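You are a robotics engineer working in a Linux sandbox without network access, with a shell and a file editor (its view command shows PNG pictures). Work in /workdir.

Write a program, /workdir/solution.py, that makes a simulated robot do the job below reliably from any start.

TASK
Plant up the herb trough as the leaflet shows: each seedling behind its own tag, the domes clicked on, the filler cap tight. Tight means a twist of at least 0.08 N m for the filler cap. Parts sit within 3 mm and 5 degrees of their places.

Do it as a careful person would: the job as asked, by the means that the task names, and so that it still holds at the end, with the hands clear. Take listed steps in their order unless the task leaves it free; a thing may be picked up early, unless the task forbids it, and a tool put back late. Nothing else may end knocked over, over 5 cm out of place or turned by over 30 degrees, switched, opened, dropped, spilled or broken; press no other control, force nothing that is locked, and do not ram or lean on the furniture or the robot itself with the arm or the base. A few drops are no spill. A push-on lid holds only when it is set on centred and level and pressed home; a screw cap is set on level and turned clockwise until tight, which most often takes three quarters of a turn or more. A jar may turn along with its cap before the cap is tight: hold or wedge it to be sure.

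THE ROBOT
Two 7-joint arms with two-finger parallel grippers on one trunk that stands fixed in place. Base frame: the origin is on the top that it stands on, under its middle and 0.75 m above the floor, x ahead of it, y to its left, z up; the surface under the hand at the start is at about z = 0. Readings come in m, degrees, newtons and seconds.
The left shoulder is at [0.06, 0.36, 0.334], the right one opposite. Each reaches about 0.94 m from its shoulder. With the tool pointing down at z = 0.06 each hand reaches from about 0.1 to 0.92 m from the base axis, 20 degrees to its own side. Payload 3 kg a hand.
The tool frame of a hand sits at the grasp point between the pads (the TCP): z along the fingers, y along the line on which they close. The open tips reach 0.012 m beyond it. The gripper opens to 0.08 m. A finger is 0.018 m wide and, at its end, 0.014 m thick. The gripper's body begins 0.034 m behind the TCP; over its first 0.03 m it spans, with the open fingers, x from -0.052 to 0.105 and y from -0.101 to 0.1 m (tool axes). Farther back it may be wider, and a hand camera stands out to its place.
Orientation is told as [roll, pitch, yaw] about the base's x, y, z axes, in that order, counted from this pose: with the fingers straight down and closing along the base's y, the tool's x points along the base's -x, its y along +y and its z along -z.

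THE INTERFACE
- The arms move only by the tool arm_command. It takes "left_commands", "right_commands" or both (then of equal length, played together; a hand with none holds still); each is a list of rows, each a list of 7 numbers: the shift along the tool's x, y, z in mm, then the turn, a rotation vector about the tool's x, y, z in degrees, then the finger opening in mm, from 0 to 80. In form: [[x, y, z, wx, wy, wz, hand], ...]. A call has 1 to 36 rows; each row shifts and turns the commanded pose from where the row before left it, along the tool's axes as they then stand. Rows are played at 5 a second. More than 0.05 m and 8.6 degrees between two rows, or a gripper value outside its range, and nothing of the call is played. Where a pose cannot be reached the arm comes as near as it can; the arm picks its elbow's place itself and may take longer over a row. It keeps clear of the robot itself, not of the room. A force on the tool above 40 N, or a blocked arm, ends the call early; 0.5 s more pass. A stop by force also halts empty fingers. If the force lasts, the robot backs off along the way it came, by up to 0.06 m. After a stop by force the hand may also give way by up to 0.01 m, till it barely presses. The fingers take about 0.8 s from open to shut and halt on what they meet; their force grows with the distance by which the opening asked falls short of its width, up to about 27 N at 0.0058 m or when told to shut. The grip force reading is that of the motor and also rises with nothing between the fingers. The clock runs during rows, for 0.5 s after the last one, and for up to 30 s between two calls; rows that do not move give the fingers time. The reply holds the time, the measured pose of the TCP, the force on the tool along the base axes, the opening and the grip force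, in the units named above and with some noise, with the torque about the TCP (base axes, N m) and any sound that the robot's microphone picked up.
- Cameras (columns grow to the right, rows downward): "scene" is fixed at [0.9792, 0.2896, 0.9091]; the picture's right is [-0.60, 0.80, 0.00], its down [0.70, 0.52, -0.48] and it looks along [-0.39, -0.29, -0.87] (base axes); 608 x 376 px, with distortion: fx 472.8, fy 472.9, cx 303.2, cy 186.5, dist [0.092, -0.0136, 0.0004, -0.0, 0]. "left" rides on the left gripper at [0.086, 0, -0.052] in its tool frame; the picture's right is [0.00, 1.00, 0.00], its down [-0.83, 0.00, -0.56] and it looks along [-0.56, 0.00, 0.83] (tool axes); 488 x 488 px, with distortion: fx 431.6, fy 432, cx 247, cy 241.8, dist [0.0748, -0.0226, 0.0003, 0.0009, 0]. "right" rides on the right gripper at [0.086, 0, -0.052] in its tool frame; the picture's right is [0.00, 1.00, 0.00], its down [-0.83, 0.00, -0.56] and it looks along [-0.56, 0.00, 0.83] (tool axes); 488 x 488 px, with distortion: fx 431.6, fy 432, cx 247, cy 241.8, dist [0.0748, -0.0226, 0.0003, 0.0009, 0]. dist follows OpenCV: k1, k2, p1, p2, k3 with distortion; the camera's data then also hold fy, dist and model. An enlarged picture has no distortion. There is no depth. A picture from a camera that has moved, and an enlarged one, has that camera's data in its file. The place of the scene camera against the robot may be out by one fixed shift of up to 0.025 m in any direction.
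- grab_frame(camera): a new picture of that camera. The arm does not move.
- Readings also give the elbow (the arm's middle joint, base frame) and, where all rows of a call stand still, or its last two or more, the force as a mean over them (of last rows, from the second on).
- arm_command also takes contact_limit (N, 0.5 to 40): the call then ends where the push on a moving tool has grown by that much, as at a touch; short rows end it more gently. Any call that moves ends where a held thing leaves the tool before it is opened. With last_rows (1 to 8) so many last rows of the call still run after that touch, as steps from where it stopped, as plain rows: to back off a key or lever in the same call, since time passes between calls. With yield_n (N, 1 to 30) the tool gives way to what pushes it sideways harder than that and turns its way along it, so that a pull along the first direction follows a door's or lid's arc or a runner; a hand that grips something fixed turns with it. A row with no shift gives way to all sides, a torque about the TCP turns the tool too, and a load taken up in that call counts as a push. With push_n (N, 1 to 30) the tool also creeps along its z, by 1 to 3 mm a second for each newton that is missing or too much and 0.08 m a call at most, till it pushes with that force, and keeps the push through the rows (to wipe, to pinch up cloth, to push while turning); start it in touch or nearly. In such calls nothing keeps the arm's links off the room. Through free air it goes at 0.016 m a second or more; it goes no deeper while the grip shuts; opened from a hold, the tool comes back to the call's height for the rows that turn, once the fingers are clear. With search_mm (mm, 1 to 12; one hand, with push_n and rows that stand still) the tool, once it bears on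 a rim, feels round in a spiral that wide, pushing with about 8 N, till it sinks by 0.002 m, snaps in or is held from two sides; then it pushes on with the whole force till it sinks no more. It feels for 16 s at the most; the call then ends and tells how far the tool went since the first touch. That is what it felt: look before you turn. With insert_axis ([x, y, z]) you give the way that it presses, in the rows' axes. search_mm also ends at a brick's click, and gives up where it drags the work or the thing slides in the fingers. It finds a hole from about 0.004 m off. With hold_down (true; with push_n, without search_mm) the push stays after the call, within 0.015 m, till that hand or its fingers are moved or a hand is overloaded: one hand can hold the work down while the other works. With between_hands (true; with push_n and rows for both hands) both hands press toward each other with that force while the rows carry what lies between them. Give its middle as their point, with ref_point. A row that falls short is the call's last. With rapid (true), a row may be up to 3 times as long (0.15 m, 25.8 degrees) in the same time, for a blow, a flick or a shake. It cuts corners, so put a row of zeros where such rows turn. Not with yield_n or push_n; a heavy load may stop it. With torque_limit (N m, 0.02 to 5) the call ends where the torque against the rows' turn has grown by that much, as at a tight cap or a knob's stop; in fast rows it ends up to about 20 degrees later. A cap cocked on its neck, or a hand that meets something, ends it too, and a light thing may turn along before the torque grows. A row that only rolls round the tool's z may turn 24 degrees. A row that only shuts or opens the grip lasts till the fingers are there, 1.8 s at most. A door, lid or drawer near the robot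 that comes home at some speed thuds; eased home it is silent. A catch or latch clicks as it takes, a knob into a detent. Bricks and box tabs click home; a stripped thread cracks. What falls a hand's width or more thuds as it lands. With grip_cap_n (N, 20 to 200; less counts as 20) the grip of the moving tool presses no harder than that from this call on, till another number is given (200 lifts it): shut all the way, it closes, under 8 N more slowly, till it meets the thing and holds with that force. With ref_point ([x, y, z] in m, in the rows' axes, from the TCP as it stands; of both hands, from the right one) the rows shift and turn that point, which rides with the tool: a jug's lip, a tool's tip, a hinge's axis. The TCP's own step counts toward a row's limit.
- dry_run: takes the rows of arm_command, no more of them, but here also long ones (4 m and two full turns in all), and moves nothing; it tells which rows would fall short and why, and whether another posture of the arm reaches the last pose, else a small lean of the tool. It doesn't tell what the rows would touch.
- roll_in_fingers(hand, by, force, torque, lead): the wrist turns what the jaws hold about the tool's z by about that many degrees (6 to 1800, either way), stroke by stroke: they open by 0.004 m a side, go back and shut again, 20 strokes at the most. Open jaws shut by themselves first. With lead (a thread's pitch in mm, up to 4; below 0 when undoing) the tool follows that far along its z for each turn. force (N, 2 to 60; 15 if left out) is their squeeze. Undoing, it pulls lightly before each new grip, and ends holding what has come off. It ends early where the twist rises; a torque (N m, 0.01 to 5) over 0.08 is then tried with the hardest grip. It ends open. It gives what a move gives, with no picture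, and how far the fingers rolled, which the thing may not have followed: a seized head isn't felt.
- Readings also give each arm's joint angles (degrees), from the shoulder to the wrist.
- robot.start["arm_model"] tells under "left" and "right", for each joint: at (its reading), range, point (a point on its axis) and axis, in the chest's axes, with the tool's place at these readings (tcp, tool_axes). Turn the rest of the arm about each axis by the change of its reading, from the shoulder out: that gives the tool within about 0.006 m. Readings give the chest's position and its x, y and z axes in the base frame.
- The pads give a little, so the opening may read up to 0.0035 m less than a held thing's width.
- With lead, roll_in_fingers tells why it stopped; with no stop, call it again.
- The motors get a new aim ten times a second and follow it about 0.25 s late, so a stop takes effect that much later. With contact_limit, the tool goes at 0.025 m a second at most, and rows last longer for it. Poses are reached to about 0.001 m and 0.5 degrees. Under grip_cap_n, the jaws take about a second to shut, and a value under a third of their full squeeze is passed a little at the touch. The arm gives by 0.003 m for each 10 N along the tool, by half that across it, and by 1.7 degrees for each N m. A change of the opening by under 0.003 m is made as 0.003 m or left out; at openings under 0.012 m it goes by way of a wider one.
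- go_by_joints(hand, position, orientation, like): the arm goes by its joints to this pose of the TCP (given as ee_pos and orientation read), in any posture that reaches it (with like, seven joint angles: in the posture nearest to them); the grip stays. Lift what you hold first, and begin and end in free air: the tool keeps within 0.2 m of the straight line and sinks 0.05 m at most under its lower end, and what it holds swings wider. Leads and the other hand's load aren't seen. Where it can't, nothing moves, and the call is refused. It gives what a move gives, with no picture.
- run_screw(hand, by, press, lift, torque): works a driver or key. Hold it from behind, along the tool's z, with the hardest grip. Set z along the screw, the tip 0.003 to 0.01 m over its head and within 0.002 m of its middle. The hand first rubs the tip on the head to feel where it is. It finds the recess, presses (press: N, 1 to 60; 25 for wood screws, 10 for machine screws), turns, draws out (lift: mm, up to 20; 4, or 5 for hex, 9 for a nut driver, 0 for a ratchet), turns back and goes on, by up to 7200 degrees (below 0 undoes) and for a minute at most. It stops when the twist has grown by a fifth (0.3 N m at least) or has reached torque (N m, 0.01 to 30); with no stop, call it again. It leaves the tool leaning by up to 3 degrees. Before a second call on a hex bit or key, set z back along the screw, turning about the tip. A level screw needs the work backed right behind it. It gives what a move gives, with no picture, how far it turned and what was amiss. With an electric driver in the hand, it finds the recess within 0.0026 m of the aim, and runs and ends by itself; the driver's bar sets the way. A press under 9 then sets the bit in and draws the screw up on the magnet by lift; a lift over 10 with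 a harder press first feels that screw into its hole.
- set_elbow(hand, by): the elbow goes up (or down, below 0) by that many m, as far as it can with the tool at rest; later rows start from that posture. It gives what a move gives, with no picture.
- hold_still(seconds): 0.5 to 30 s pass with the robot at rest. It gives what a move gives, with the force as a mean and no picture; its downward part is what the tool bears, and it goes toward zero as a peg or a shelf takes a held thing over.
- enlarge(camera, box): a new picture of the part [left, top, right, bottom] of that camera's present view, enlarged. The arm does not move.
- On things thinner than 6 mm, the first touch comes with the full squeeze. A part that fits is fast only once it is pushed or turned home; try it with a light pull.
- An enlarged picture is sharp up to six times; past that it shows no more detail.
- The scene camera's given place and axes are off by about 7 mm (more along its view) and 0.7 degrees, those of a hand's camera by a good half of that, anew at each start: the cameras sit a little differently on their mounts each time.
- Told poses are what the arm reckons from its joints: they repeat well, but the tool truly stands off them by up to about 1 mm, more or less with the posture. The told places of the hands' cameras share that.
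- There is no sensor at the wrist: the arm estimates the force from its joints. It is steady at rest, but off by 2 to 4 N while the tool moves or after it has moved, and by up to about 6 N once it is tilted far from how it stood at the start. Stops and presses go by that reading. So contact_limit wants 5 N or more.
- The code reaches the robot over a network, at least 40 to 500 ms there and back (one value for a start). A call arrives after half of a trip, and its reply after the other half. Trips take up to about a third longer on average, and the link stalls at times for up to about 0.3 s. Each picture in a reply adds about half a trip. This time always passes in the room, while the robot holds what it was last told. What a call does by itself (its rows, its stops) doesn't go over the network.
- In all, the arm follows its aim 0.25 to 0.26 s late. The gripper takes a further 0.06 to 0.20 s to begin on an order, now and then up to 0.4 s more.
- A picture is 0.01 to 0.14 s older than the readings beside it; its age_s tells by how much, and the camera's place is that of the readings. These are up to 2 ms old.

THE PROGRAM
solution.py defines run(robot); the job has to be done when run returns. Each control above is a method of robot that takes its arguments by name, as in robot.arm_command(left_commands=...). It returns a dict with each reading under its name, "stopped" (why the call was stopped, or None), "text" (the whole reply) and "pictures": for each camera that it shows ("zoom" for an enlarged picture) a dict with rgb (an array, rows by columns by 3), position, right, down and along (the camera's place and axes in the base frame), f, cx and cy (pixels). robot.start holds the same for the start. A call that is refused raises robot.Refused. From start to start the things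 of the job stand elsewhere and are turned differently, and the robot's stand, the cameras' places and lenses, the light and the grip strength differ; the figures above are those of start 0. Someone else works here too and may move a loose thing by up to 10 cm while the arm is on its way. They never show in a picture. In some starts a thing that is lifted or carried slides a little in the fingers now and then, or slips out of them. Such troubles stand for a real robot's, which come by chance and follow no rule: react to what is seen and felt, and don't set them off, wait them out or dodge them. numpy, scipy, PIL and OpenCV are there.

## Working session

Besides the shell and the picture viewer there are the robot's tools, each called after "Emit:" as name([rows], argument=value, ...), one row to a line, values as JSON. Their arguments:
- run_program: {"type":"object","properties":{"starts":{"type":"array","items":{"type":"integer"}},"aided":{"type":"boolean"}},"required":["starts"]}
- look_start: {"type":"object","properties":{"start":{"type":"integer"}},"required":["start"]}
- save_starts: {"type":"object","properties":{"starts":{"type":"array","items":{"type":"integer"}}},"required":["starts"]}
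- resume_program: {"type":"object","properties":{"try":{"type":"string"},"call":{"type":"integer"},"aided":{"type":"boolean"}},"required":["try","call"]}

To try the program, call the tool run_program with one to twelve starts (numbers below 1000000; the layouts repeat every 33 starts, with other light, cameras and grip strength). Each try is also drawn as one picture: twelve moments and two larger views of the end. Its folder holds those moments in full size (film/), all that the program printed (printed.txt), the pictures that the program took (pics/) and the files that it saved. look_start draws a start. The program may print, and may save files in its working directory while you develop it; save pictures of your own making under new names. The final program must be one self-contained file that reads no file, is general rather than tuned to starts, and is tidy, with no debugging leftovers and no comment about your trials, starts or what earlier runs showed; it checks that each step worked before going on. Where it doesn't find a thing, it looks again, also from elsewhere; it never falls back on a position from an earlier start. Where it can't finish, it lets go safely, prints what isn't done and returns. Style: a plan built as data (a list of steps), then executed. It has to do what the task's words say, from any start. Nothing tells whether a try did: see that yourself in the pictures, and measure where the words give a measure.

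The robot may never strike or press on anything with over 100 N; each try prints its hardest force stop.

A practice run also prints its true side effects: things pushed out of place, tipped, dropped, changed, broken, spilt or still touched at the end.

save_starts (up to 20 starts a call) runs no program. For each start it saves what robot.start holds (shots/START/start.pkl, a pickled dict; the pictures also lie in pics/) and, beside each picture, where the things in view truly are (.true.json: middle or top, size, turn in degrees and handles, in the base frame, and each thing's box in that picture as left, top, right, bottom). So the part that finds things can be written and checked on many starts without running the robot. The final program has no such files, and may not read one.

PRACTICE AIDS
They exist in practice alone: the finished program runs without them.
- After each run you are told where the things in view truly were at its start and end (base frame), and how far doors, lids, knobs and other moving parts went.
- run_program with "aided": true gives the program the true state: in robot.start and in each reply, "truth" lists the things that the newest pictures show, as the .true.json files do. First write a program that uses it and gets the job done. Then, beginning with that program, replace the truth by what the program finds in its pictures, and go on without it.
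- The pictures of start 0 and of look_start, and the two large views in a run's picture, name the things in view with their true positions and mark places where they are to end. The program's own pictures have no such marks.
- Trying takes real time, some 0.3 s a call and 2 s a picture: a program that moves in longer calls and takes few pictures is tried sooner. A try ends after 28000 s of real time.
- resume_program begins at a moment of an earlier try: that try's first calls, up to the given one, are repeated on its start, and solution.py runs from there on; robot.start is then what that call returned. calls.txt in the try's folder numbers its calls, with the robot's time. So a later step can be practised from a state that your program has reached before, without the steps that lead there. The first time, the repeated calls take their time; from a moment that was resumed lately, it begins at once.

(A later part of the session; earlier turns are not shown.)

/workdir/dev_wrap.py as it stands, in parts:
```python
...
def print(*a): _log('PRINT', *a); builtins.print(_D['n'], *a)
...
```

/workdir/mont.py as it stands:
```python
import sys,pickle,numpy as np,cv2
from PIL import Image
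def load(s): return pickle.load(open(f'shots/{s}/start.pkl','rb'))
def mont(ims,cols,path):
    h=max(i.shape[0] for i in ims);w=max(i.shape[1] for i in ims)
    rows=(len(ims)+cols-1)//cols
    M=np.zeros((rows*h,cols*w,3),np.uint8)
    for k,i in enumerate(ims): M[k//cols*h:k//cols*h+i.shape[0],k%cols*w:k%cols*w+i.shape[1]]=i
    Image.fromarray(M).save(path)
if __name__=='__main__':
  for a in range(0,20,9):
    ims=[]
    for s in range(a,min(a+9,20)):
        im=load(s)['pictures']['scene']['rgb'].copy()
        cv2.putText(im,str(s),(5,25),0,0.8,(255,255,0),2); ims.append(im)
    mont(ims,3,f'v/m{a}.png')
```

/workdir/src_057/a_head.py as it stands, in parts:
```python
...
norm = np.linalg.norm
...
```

View /workdir/v/a.png

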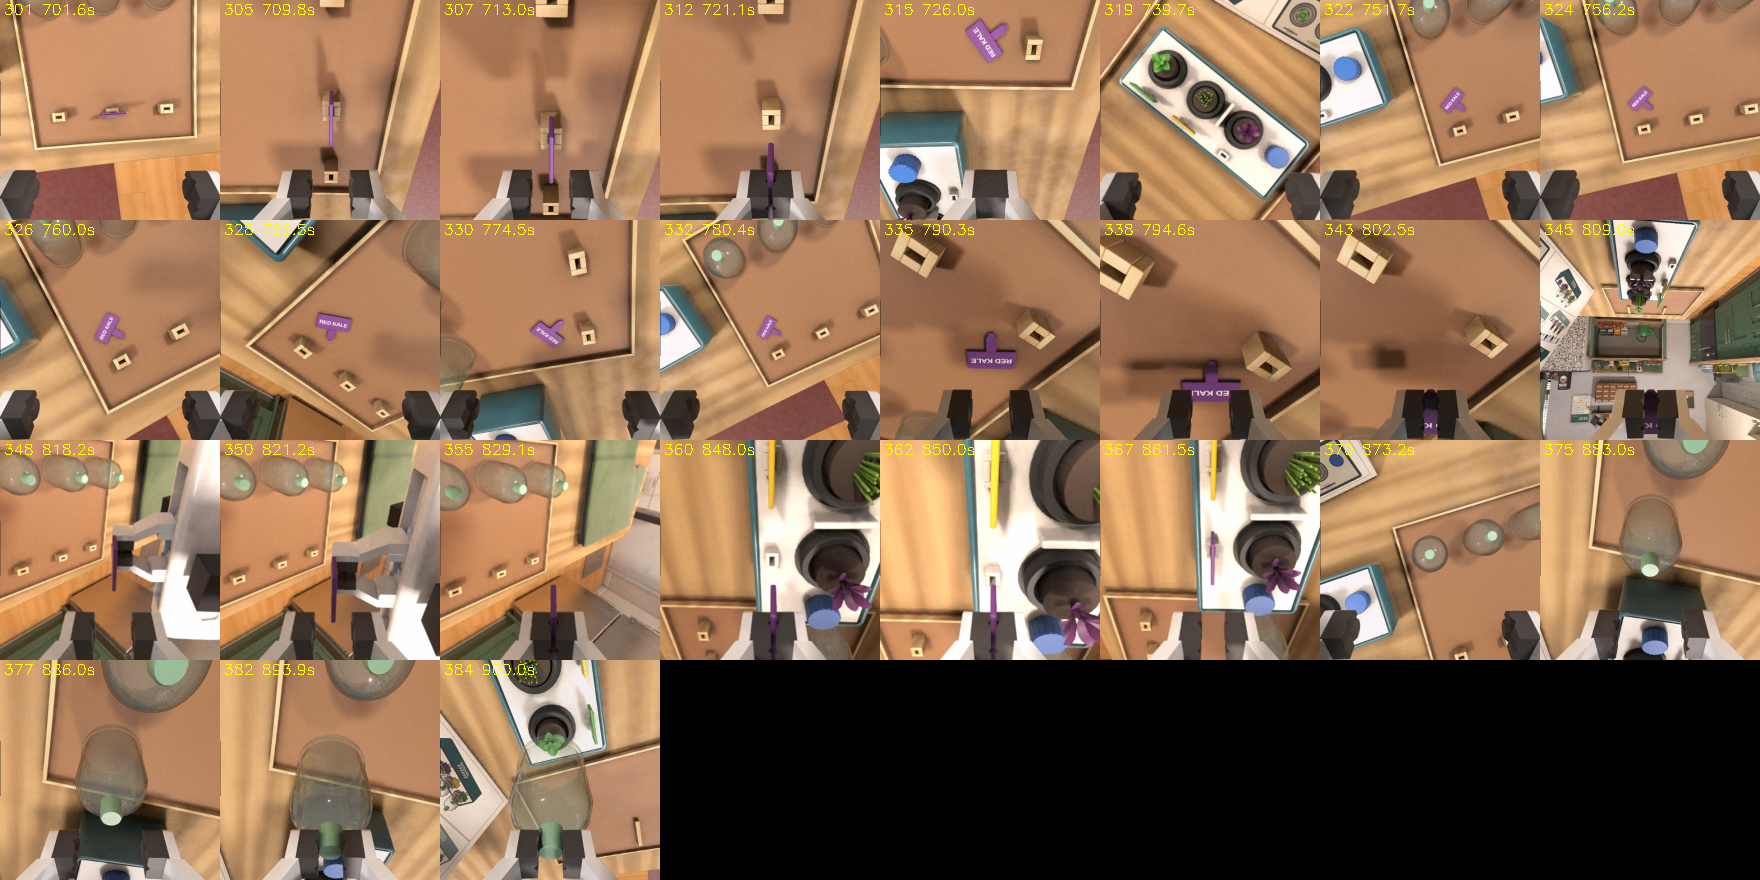

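```bash
cd /workdir && cat t_lib.py | head -60; sed -n 330,626p src/c_vision.py
```

```text
import pickle,time,types
exec(''.join(open('src/'+f).read() for f in ('a_head.py','b_shapes.py','c_vision.py')))
from mont import mont
np.set_printoptions(precision=2,suppress=True,linewidth=170)
def L(s,r='011'): return pickle.load(open(f'runs/{r}_start{s}/log.pkl','rb'))
SS=(0,2,5,9,13,21,22,28)
def fingers(pose,width,m):
    out=[]
    for s in(-1,1):
        y=width/2
        pts=np.vstack([box((-9-m,9+m),(y-m,y+14+m),(12+m,)),box((-12-m,12+m),(y-m,y+25+m),(-22,-34))])*(1,s,1)
        out.append(Solid(carry(pose,pts)))
    return out
def view_of(e,trim=None): return View(e['pic'],np.eye(4) if trim is None else trim,fingers(e['pose'],e['width'],8 if trim is None else 1.5))
def shape_of(n):
    if 'leaflet' in n: return None
    for k,s in (('trough',TROUGH),('deck',DECK),('cap',CAP),('wick',POT),('seedling',SEEDLING),('dome',DOME)):
        if k in n: return s
    if 'tag' in n: return KINDS[n].standing
def true_pose(t):
    s=shape_of(t['name']);c=np.array(t['centre'])*1000
    return shift(*c)@turn(z=t['yaw'])@shift(*-s.middle)
def draw(im,sg,k=1):
    o=sg.outline
    if not len(o.points): return
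    uv=o.view.project(carry(sg.pose,o.points));ok=(abs(o.misses(sg.pose))<.4+.7/o.scale)&(o.contrast>.2)
    for a,g in zip(uv,ok): cv2.circle(im,tuple(int(round(((x+.5)*k-.5)*8)) for x in a),7,(0,255,0) if g else (255,0,0),-1,cv2.LINE_AA,3)
import json
from mont import load
def start_entries(s):
    st=load(s);out=[]
    for side in('left','right'):
        r,p,y=st[side+'_orientation'];pose=shift(*(1000*np.array(st[side+'_ee_pos'])))@turn(z=y)@turn(y=p)@turn(x=r)@DOWN
        out.append(dict(tag='start',side=side,pic=st['pictures'][side],pose=pose,width=80,truth=json.load(open(f'shots/{s}/pics/000_{side}.true.json'))['things']))
    return out

def kind_of(n):
    if 'leaflet' in n: return 'leaflet'
    return {'herb trough':'trough','pot deck':'deck','wick pot':'pot','clear dome':'dome'}.get(n,n)
from tab import T
def crop(sg,r=None,k=320,label=''):
    v=sg.outline.view;c=carry(sg.pose,sg.shape.middle);u=v.project(c[None])[0];h=(r or sg.shape.radius*1.25)*v.scale(c);z=k/2/h
    M=np.array([[z,0,k/2-u[0]*z],[0,z,k/2-u[1]*z]])
    im=cv2.warpAffine(v.picture['rgb'],M,(k,k),flags=cv2.INTER_CUBIC);o=sg.outline
    if len(o.points):
        uv=v.project(carry(sg.pose,o.points));ok=(abs(o.misses(sg.pose))<.4+.7/o.scale+o.doubts)
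        for a,g,c in zip(uv,ok,o.contrast): cv2.circle(im,tuple(int(round(x*8)) for x in M@np.r_[a,1]),8,((0,255,0) if c>.25 else (0,128,255)) if g and c>.1 else (255,0,0),-1,cv2.LINE_AA,3)
    cv2.putText(im,f'{label} {sg.score:.2f} {o.seen:.2f}',(3,14),0,.45,(255,255,0),1);return im
import glob
def R(run,s):
    f=open(glob.glob(f'runs/{int(run):03d}_start{s}/log.pkl')[0],'rb');pics={};fits=[]
    while True:
        try: e=pickle.load(f)
        except Exception: break
        if e['what']=='pic': pics[e['n']]=e
        else: fits.append(e)
    return pics,fits
def SH(n): return KNOB if n=='knob' else PINCHED if n in('?','pinched') else RACK if n=='rack' else KINDS[n[:-1]].standing if n.endswith('+') else KINDS[n].shape
def V(e):
    p=dict(e['pic']);p['rgb']=cv2.imdecode(p['rgb'],1)
def askew(thing):
    """Whether a small thing rests in any way other than upright on the ground."""
    return thing.kind.small and (tilt_of(thing.pose) > PLUMB or aloft(thing.shape, thing.pose))


def over_trough(point, trough):
    return trough is not None and all(abs(carry(inv(trough), point)[:2]) < (145, 60))


def rested(shape, pose):
    """The pose set straight if it nearly is, and moved until the thing touches the ground."""
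    if aloft(shape, pose):
        return pose
    ground = 0.0 if shape is TROUGH else FLOOR
    return shape.laid(upright(pose) if tilt_of(pose) < PLUMB else pose, ground)


def resting_leeway(shape, pose):
    """How a loose thing may be placed, given the way in which it rests."""
    if shape is TROUGH:
        return leeway((15, 15, 3), (0.1, 0.1, 10))
    if aloft(shape, pose):
        return leeway(20, 8)
    if tilt_of(pose) > PLUMB:
        return leeway((15, 15, 4), (7, 7, 15))
    return leeway((15, 15, 0.15 if RACK.solids[0] in shape.solids else 3), (0.7, 0.7, 10))


def oblong_guesses(view, kind, base):
    """Poses at that height which put a corner of the thing on a corner of an area of its paint."""
    scale = view.picture["f"] / (view.eye[2] - base - kind.level)
    mask = cv2.morphologyEx(view.painted(kind.paint), cv2.MORPH_OPEN, np.ones((3, 3)))
    mask = cv2.morphologyEx(mask, cv2.MORPH_CLOSE, np.ones((5, 5)))
    half = kind.shape.corners.max(axis=0)
    for contour in cv2.findContours(mask, cv2.RETR_EXTERNAL, cv2.CHAIN_APPROX_SIMPLE)[0]:
        if cv2.contourArea(cv2.convexHull(contour)) < 6000 * scale ** 2:
            continue
        corners = view.onto(cv2.approxPolyDP(contour, 3, True), base + kind.level)
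        guesses = []
        for a, b in zip(corners, np.roll(corners, -1, axis=0)):
            for quarter in range(4) if norm(b - a) > 60 else ():
                along, across = half[quarter % 2], half[1 - quarter % 2]
                guesses += [(kind.shape, shift(*end[:2], base) @ turn(z=heading(b - a))
                             @ shift(way * along, across) @ turn(z=90 * quarter))
                            for end, way in ((a, 1), (b, -1))]
        yield guesses


def patches(view, kind):
    """The pixels at the most striking patches of the kind's paint."""
    size = kind.patch * view.picture["f"] / (view.eye[2] - kind.level)
    mask = view.painted(kind.paint).astype(np.float32)
    bumps = cv2.GaussianBlur(mask, (0, 0), 0.7 * size) - cv2.GaussianBlur(mask, (0, 0), 1.6 * size)
    highest = cv2.dilate(bumps, np.ones((int(2 * size),) * 2))
    peaks = np.argwhere((bumps > 0.03) & (bumps == highest))
    edges = cv2.GaussianBlur(np.hypot(*view.slope(2)).max(axis=2), (0, 0), size)
    return [peak[::-1] for peak in sorted(map(tuple, peaks),
                                          key=lambda peak: -bumps[peak] * edges[peak] ** 2)[:10]]


def usual_rests(kind):
    """The shapes and poses in which a small thing may stand or lie on the table."""
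    shape = kind.shape
    lying = [(shape, shape.laid(turn(z=yaw) @ shape.fallen, FLOOR)) for yaw in range(0, 360, 20)]
    if kind.standing:
        return [(kind.standing, shift(z=6) @ turn(z=yaw)) for yaw in range(0, 180, 15)] + lying
    return [(shape, shift(z=FLOOR))] + lying


def tumbled_rests(kind, ground):
    """Likewise for a thing that has fallen to that level, where it may lean or sit in a hole."""
    shape, spins = kind.shape, range(0, 180, 45 if kind.standing else 180)
    turns = [turn(z=yaw) @ turn(x=tilt) @ turn(z=spin)
             for tilt in (12, *range(0, 181, 30)) for spin in spins
             for yaw in span(0, 340, 20 / max(np.sin(np.radians(tilt)), 0.1))]
    return [(shape, shape.laid(pose, ground - sunk)) for pose in turns
            for sunk, steepest in ((0, 181), (12, 31), (38, 1))
            if tilt_of(pose) < steepest and sunk < ground]


def patch_guesses(view, kind, others, trough):
    """For each patch of the thing's paint, the ways in which it could rest there."""
    def possible(shape, pose):
        if aloft(shape, pose):
            return over_trough(kind.mark(pose), trough)
        return shape is not kind.standing or all(apart(pose, rack.pose) < 15 for rack in racks)

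    racks = [other for other in others if other.shape is RACK and other.kind is kind]
    grounds = () if trough is None else (FLOOR, DECK_LEVEL + 3)
    ways = [usual_rests(kind), *(tumbled_rests(kind, ground) for ground in grounds)]
    for pixel, rests in itertools.product(patches(view, kind), ways):
        guesses = []
        for shape, rest in rests:
            mark = view.onto(pixel, kind.mark(rest)[2])
            pose = shift(*(mark[0] - kind.mark(rest))) @ rest
            if possible(shape, pose) and view.shows(mark, others)[0]:
                guesses.append((shape, pose))
        yield guesses


def clash(sighting, kind, other):
    """Whether a known thing takes up the place of a new sighting."""
    if other.shape is RACK and other.kind is kind:
        return False
    if aloft(sighting.shape, sighting.pose) and (other.state == "seated" or other.shape is TROUGH):
        marks = kind.mark(sighting.pose) - other.kind.mark(other.pose)
        middles = middle_of(sighting) - middle_of(other)
        return other.kind.small and min(norm(marks), norm(middles)) < 21
    for a, b in ((sighting, other), (other, sighting)):
        middle = carry(inv(b.pose) @ a.pose, a.shape.middle) - b.shape.middle
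        if np.all(abs(middle) < b.shape.corners.max(axis=0) - b.shape.middle + 4):
            return sighting.shape is not TROUGH or other.state != "seated"
    return False


def paint_share(view, pose, solid, paint):
    """How much of a solid at that pose shows that paint."""
    pixels = view.project(carry(pose, solid.points))
    area = np.zeros(view.rgb.shape[:2], np.uint8)
    cv2.fillConvexPoly(area, cv2.convexHull(pixels.round().astype(np.int32)), 1)
    return float((area & view.painted(paint)).sum() / max(area.sum(), 1))


def own_paint(view, pose, kind):
    """How much of the part that should bear the kind's paint does so."""
    return paint_share(view, pose, kind.shape.solids[0], kind.paint)


def bears_paint(view, pose, kind):
    """Whether enough of its paint shows for a thing of that kind to be there."""
    least = 0.04 if kind.shape in (TROUGH, DECK) else 0.1
    body = BODIES.get(kind.shape) if tilt_of(pose) > 45 else None
    if body and paint_share(view, pose, body.shape.solids[1], body.paint) > 0.4:
        least = 0.01 if kind.shape is SEEDLING else 0.0
    return own_paint(view, pose, kind) >= least


def credit(sighting, kind):
    """How much speaks for a new sighting; 0 if it is not to be believed."""
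    outline, view = sighting.outline, sighting.outline.view
    clear = outline.normals[outline.contrast > 0.2]
    cornered = np.linalg.eigvalsh(clear.T @ clear)[0] > (1.5 if kind.standing else 4)
    if kind.small:
        seen = 0.55 if sighting.score > 0.9 else 0.75
    else:
        seen = 0.1 if kind.shape is LEAFLET else 0.45
    if sighting.score < 0.62 or outline.seen < seen or not (
            cornered and bears_paint(view, sighting.pose, kind)):
        return 0.0
    return sighting.score + 0.3 * outline.seen + 0.5 * np.sqrt(own_paint(view, sighting.pose, kind))


def search(view, kind, others, trough=None):
    """Believable sightings of that kind in a picture taken from above, with their credit.

    Given the trough's pose, the thing may have tumbled, also onto the trough.
    """
    def promise(guess):
        outline = Outline(view, *guess, ())
        return outline.slide(reach) * min(1.0, 0.5 + outline.seen)

    if kind.small:
        reach, groups = 9.0, list(patch_guesses(view, kind, others, trough))
        if kind.shape in BODIES and trough is not None:
            groups += patch_guesses(view, BODIES[kind.shape], others, trough)
    else:
        reach, bases = 14.0, [20 if kind.shape is DECK else 0]
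        if kind.shape is DECK and trough is not None:
            bases.append(DECK_LEVEL + 5)
        groups = [group for base in bases for group in oblong_guesses(view, kind, base)]
    found = []
    for guesses in groups:
        tries = []
        for shape, pose in sorted(guesses, key=promise)[-3:]:
            pose = fit(view, shape, pose, resting_leeway(shape, pose), others, reach).pose
            tries.append(fit(view, shape, pose, resting_leeway(shape, pose), others))
        found += [(credit(sighting, kind), kind, sighting) for sighting in tries]
    return [entry for entry in found if entry[0]]


class Scene:
    """What is known of the things on the table."""

    def __init__(self):
        self.things = [Thing(kind, kind.shape) for kind in KINDS.values()
                       for _ in range(len(HOLES) if kind.name in ("pot", "dome") else 1)]
        self.trough, self.deck, self.leaflet = self.things[:3]
        self.sites = {}  # where each thing was first found; the table reaches at least that far
        self.bareness = np.zeros(len(GRID))  # how far round each point the ground is flat
        self.phantoms = []  # where the thing in demand only seemed to be

    def known(self, *but):
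        return [thing for thing in self.things if thing.pose is not None and thing not in but]

    def missing(self):
        return [thing for thing in self.things if thing.pose is None]

    def obstacles(self, *but):
        return np.vstack([np.empty((0, 3))] + [carry(thing.pose, thing.shape.skin)
                                               for thing in self.known(*but)])

    def move_deck(self, pose):
        """Notes the deck's pose; once seated, it takes along the trough and all that is seated."""
        if self.deck.state == "seated":
            for rider in self.known(self.deck):
                if rider.state == "seated":
                    rider.pose = pose @ inv(self.deck.pose) @ rider.pose
            self.trough.pose, self.trough.state = pose @ shift(z=-DECK_LEVEL), "seated"
        self.deck.pose = pose

    def vacate(self, thing):
        """Notes the rack that a tag leaves behind as it is picked up."""
        if thing.shape is thing.kind.standing:
            self.things.append(Thing(thing.kind, RACK, thing.pose, "fixed"))
            thing.shape = thing.kind.shape

    def free_spots(self, thing):
        """Places on bare ground, well apart, where the thing could be put; the roomiest first."""
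        hull = cv2.convexHull(np.float32(list(self.sites.values())))
        around = self.obstacles(thing)
        rooms = [((norm((around - spot)[:, :2], axis=1) - around[:, 2] / 3).min(), *spot)
                 for spot in GRID[self.bareness > 38]
                 if spot[0] > 330 and cv2.pointPolygonTest(hull, spot[:2], False) > 0]
        spots = []
        for room, *spot in sorted(rooms, reverse=True):
            if room > 30 and all(apart(shift(*spot), other) > 55 for other in [thing.pose, *spots]):
                spots.append(shift(*spot))
        return spots

    def way_is_free(self, thing, way):
        """Whether the thing could slide by that much without meeting a rim or another thing."""
        steps = np.outer(span(15, norm(way), 8), way / norm(way))
        ground = self.bareness[cdist(middle_of(thing) + steps, GRID).argmin(axis=1)]
        if ground.min() < 9 or ground[-1] < 28:
            return False
        points = carry(thing.pose, thing.shape.skin)
        return KDTree(self.obstacles(thing)).query(points + steps[::2, None])[0].min() > 2

    def follow(self, view, thing):
        """Looks for a thing just where it was last seen, and round that place."""
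        others = () if thing.state == "held" else self.known(thing)
        unmoved = fit_afresh(view, thing.shape, thing.pose, leeway(2, 1.5), others, reach=6)
        if thing.state == "held" and unmoved.score > 0.55:
            return unmoved
        guess = rested(thing.shape, thing.pose)
        moved = fit_afresh(view, thing.shape, guess, resting_leeway(thing.shape, guess), others, 14)
        return unmoved if unmoved.score > moved.score + (-0.12 if askew(thing) else 0.05) else moved

    def take_in(self, *views):
        """Checks on the loose things in these pictures, finds missing and moved ones, and gives
        all that it saw."""
        loose = [thing for thing in self.known(self.leaflet) if thing.state == "loose"]
        seen, gone = set(), set()
        for view in views:
            self.bareness = np.maximum(self.bareness, view.bareness(GRID))
            for thing in loose:
                sighting = self.follow(view, thing)
                in_view = sighting.outline.seen > 0.75
                if (in_view or thing.kind.small) and credit(sighting, thing.kind):
                    thing.pose = sighting.pose
                    seen.add(thing)
                elif in_view:
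                    gone.add(thing)
        unsure = [thing for thing in loose if thing not in seen and (
            thing in gone or thing.kind.small and any(apart(thing.pose, view.pose) < 300
                                                      for view in views))]
        for small in (False, True):
            wanted = [thing for thing in self.missing() + unsure if thing.kind.small == small]
            seen |= self.find(views, wanted, gone - seen)
        for thing, view in itertools.product(gone - seen, views):
            if thing.pose is not None and view.off_axis(thing.pose[:3, 3]) < 20:
                thing.pose = None
        return seen

    def find(self, views, wanted, gone):
        """Gives new sightings to the wanted things, of which some have left their places."""
        def doubt(thing):
            if thing.pose is None:
                return 0
            return 1 if thing in gone else apart(thing.pose, sighting.pose)

        entries, found = [], set()
        lost = {thing.kind for thing in self.sites if thing.pose is None or thing in gone}
        for kind, view in itertools.product(KINDS.values(), views):
            if any(thing.kind is kind for thing in wanted):
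                trough = self.trough.pose if kind in lost else None
                entries += search(view, kind, self.known(*gone), trough)
        for _, kind, sighting in sorted(entries, key=lambda entry: -entry[0]):
            thing = min((thing for thing in wanted if thing.kind is kind and thing not in found),
                        key=doubt, default=None)
            disproved = any(norm(middle_of(sighting) - place) < 20 for place in self.phantoms)
            if thing and doubt(thing) < 130 and not disproved and not any(
                    clash(sighting, kind, other) for other in self.known(thing, *(gone - found))):
                thing.shape, thing.pose = sighting.shape, sighting.pose
                found.add(thing)
                self.sites.setdefault(thing, thing.pose[:2, 3])
        return found
```

```bash
cd /workdir && cat > t_face.py <<'E'
"""crops of seated tags from both sides"""
import sys,glob,json,cv2,numpy as np
from mont import mont
d='runs/058_start312945'
tags={'basil':(538,-170,82),'chive':(546,-100,82),'kale':(553,-30,82)}
n=np.array([np.cos(np.radians(-6)),np.sin(np.radians(-6)),0])
out=[]
fs=sorted(glob.glob(d+'/pics/*.png'))
for f in fs:
    if int(f.split('/')[-1][:3])<290: continue
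    j=json.load(open(f[:-4]+'.json'))
    P=1000*np.array(j['position']);R=np.array([j['right'],j['down'],j['along']])
    for k,p in tags.items():
        v=R@(np.array(p)-P)
        if v[2]<50: continue
        u=j['cx']+j['f']*v[0]/v[2],j['cy']+j['f']*v[1]/v[2]
        s=(P-p)@n/np.linalg.norm(P-p)
        if 30<u[0]<458 and 30<u[1]<458 and abs(s)>0.15:
            im=cv2.imread(f)[...,::-1];r=int(30*j['f']/v[2])
            c=cv2.getRectSubPix(np.ascontiguousarray(im),(2*r,2*r),u);c=cv2.resize(c,(220,220),interpolation=cv2.INTER_CUBIC)
            cv2.putText(c,f'{f[-12:-9]} {k} {s:.2f}',(3,14),0,.5,(255,0,0),1);out.append((s,c))
out.sort(key=lambda x:x[0]);print(len(out))
mont([c for s,c in out][:24],6,'v/a.png')
E
python t_face.py; ls runs/058_start312945/film
```

```text
18
00_0s.png
01_55s.png
02_85s.png
03_127s.png
04_169s.png
05_222s.png
06_315s.png
07_394s.png
08_487s.png
09_677s.png
10_834s.png
11_1027s.png
```

View /workdir/v/a.png

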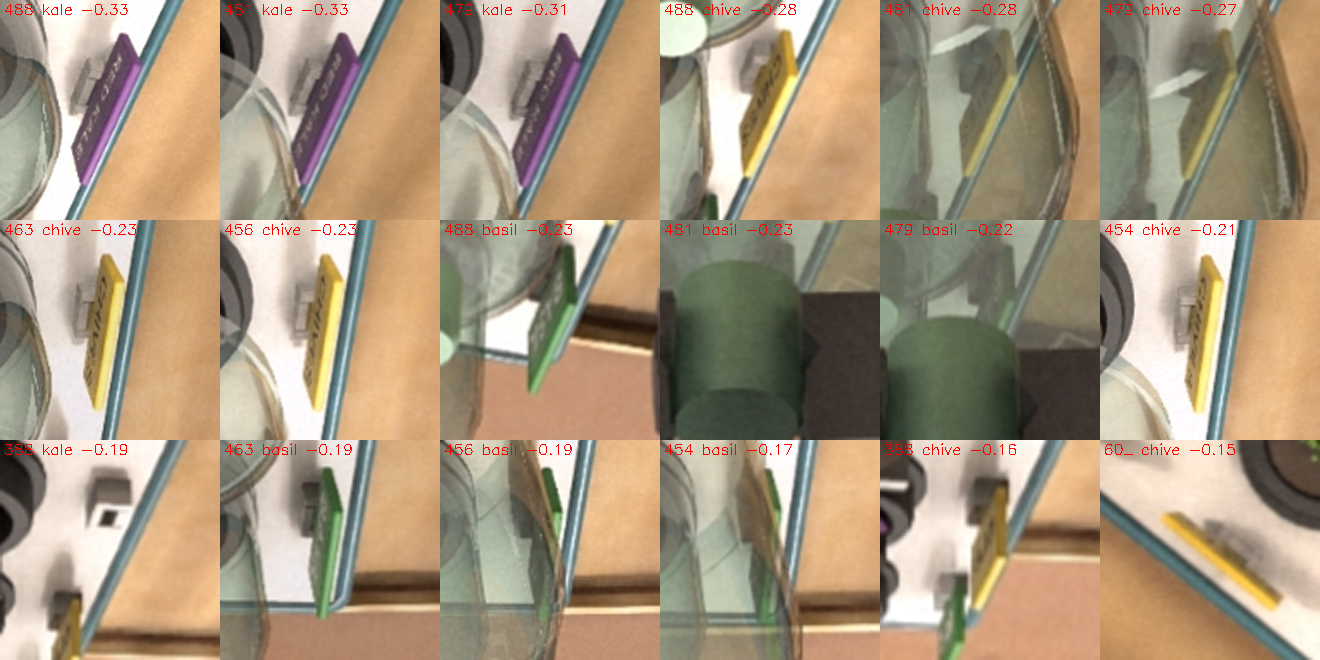

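```bash
cd /workdir && cat > t_face2.py <<'E'
import glob,cv2,numpy as np
from mont import mont
out=[]
for d in sorted(glob.glob('runs/058_start*'))[:8]:
    fs=sorted((f for f in glob.glob(d+'/pics/*.png')),key=lambda f:int(f.split('/')[-1].split('_')[0]))
    im=cv2.imread(fs[-1])[...,::-1].copy();cv2.putText(im,d[5:],(3,14),0,.5,(255,0,0),1);out.append(cv2.resize(im,(440,440)))
mont(out,4,'v/a.png')
E
python t_face2.py
```

```text
(no output)
```

View /workdir/v/a.png

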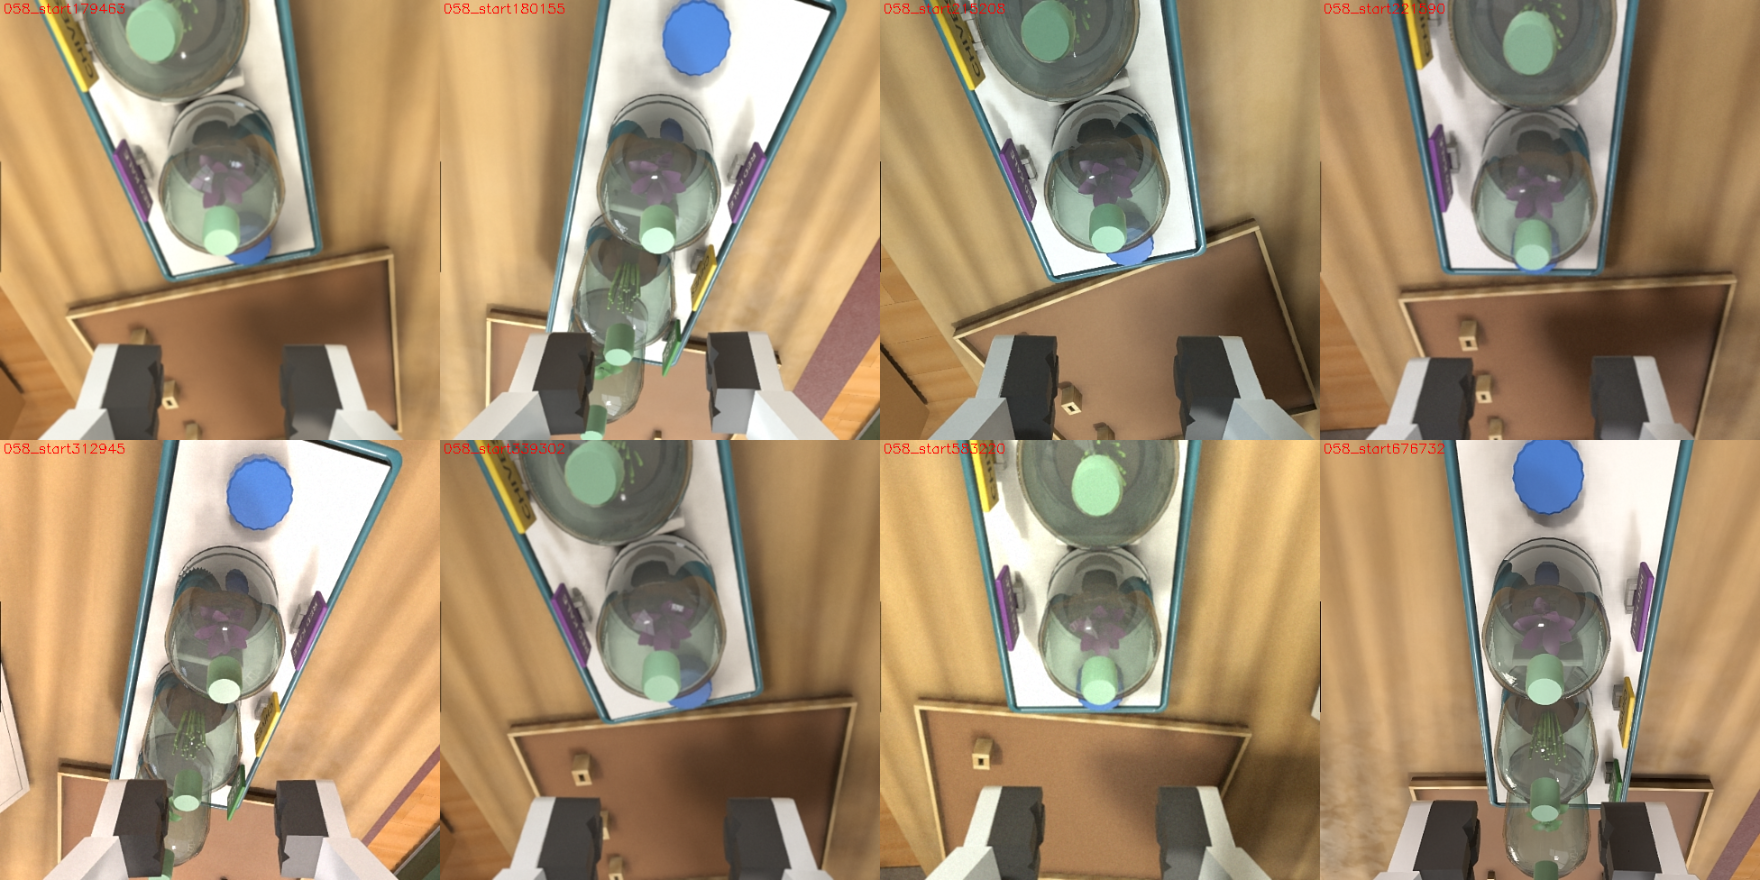

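```bash
cd /workdir && cmp solution.py runs/058_start312945/solution.py && echo same
```

```text
same
```

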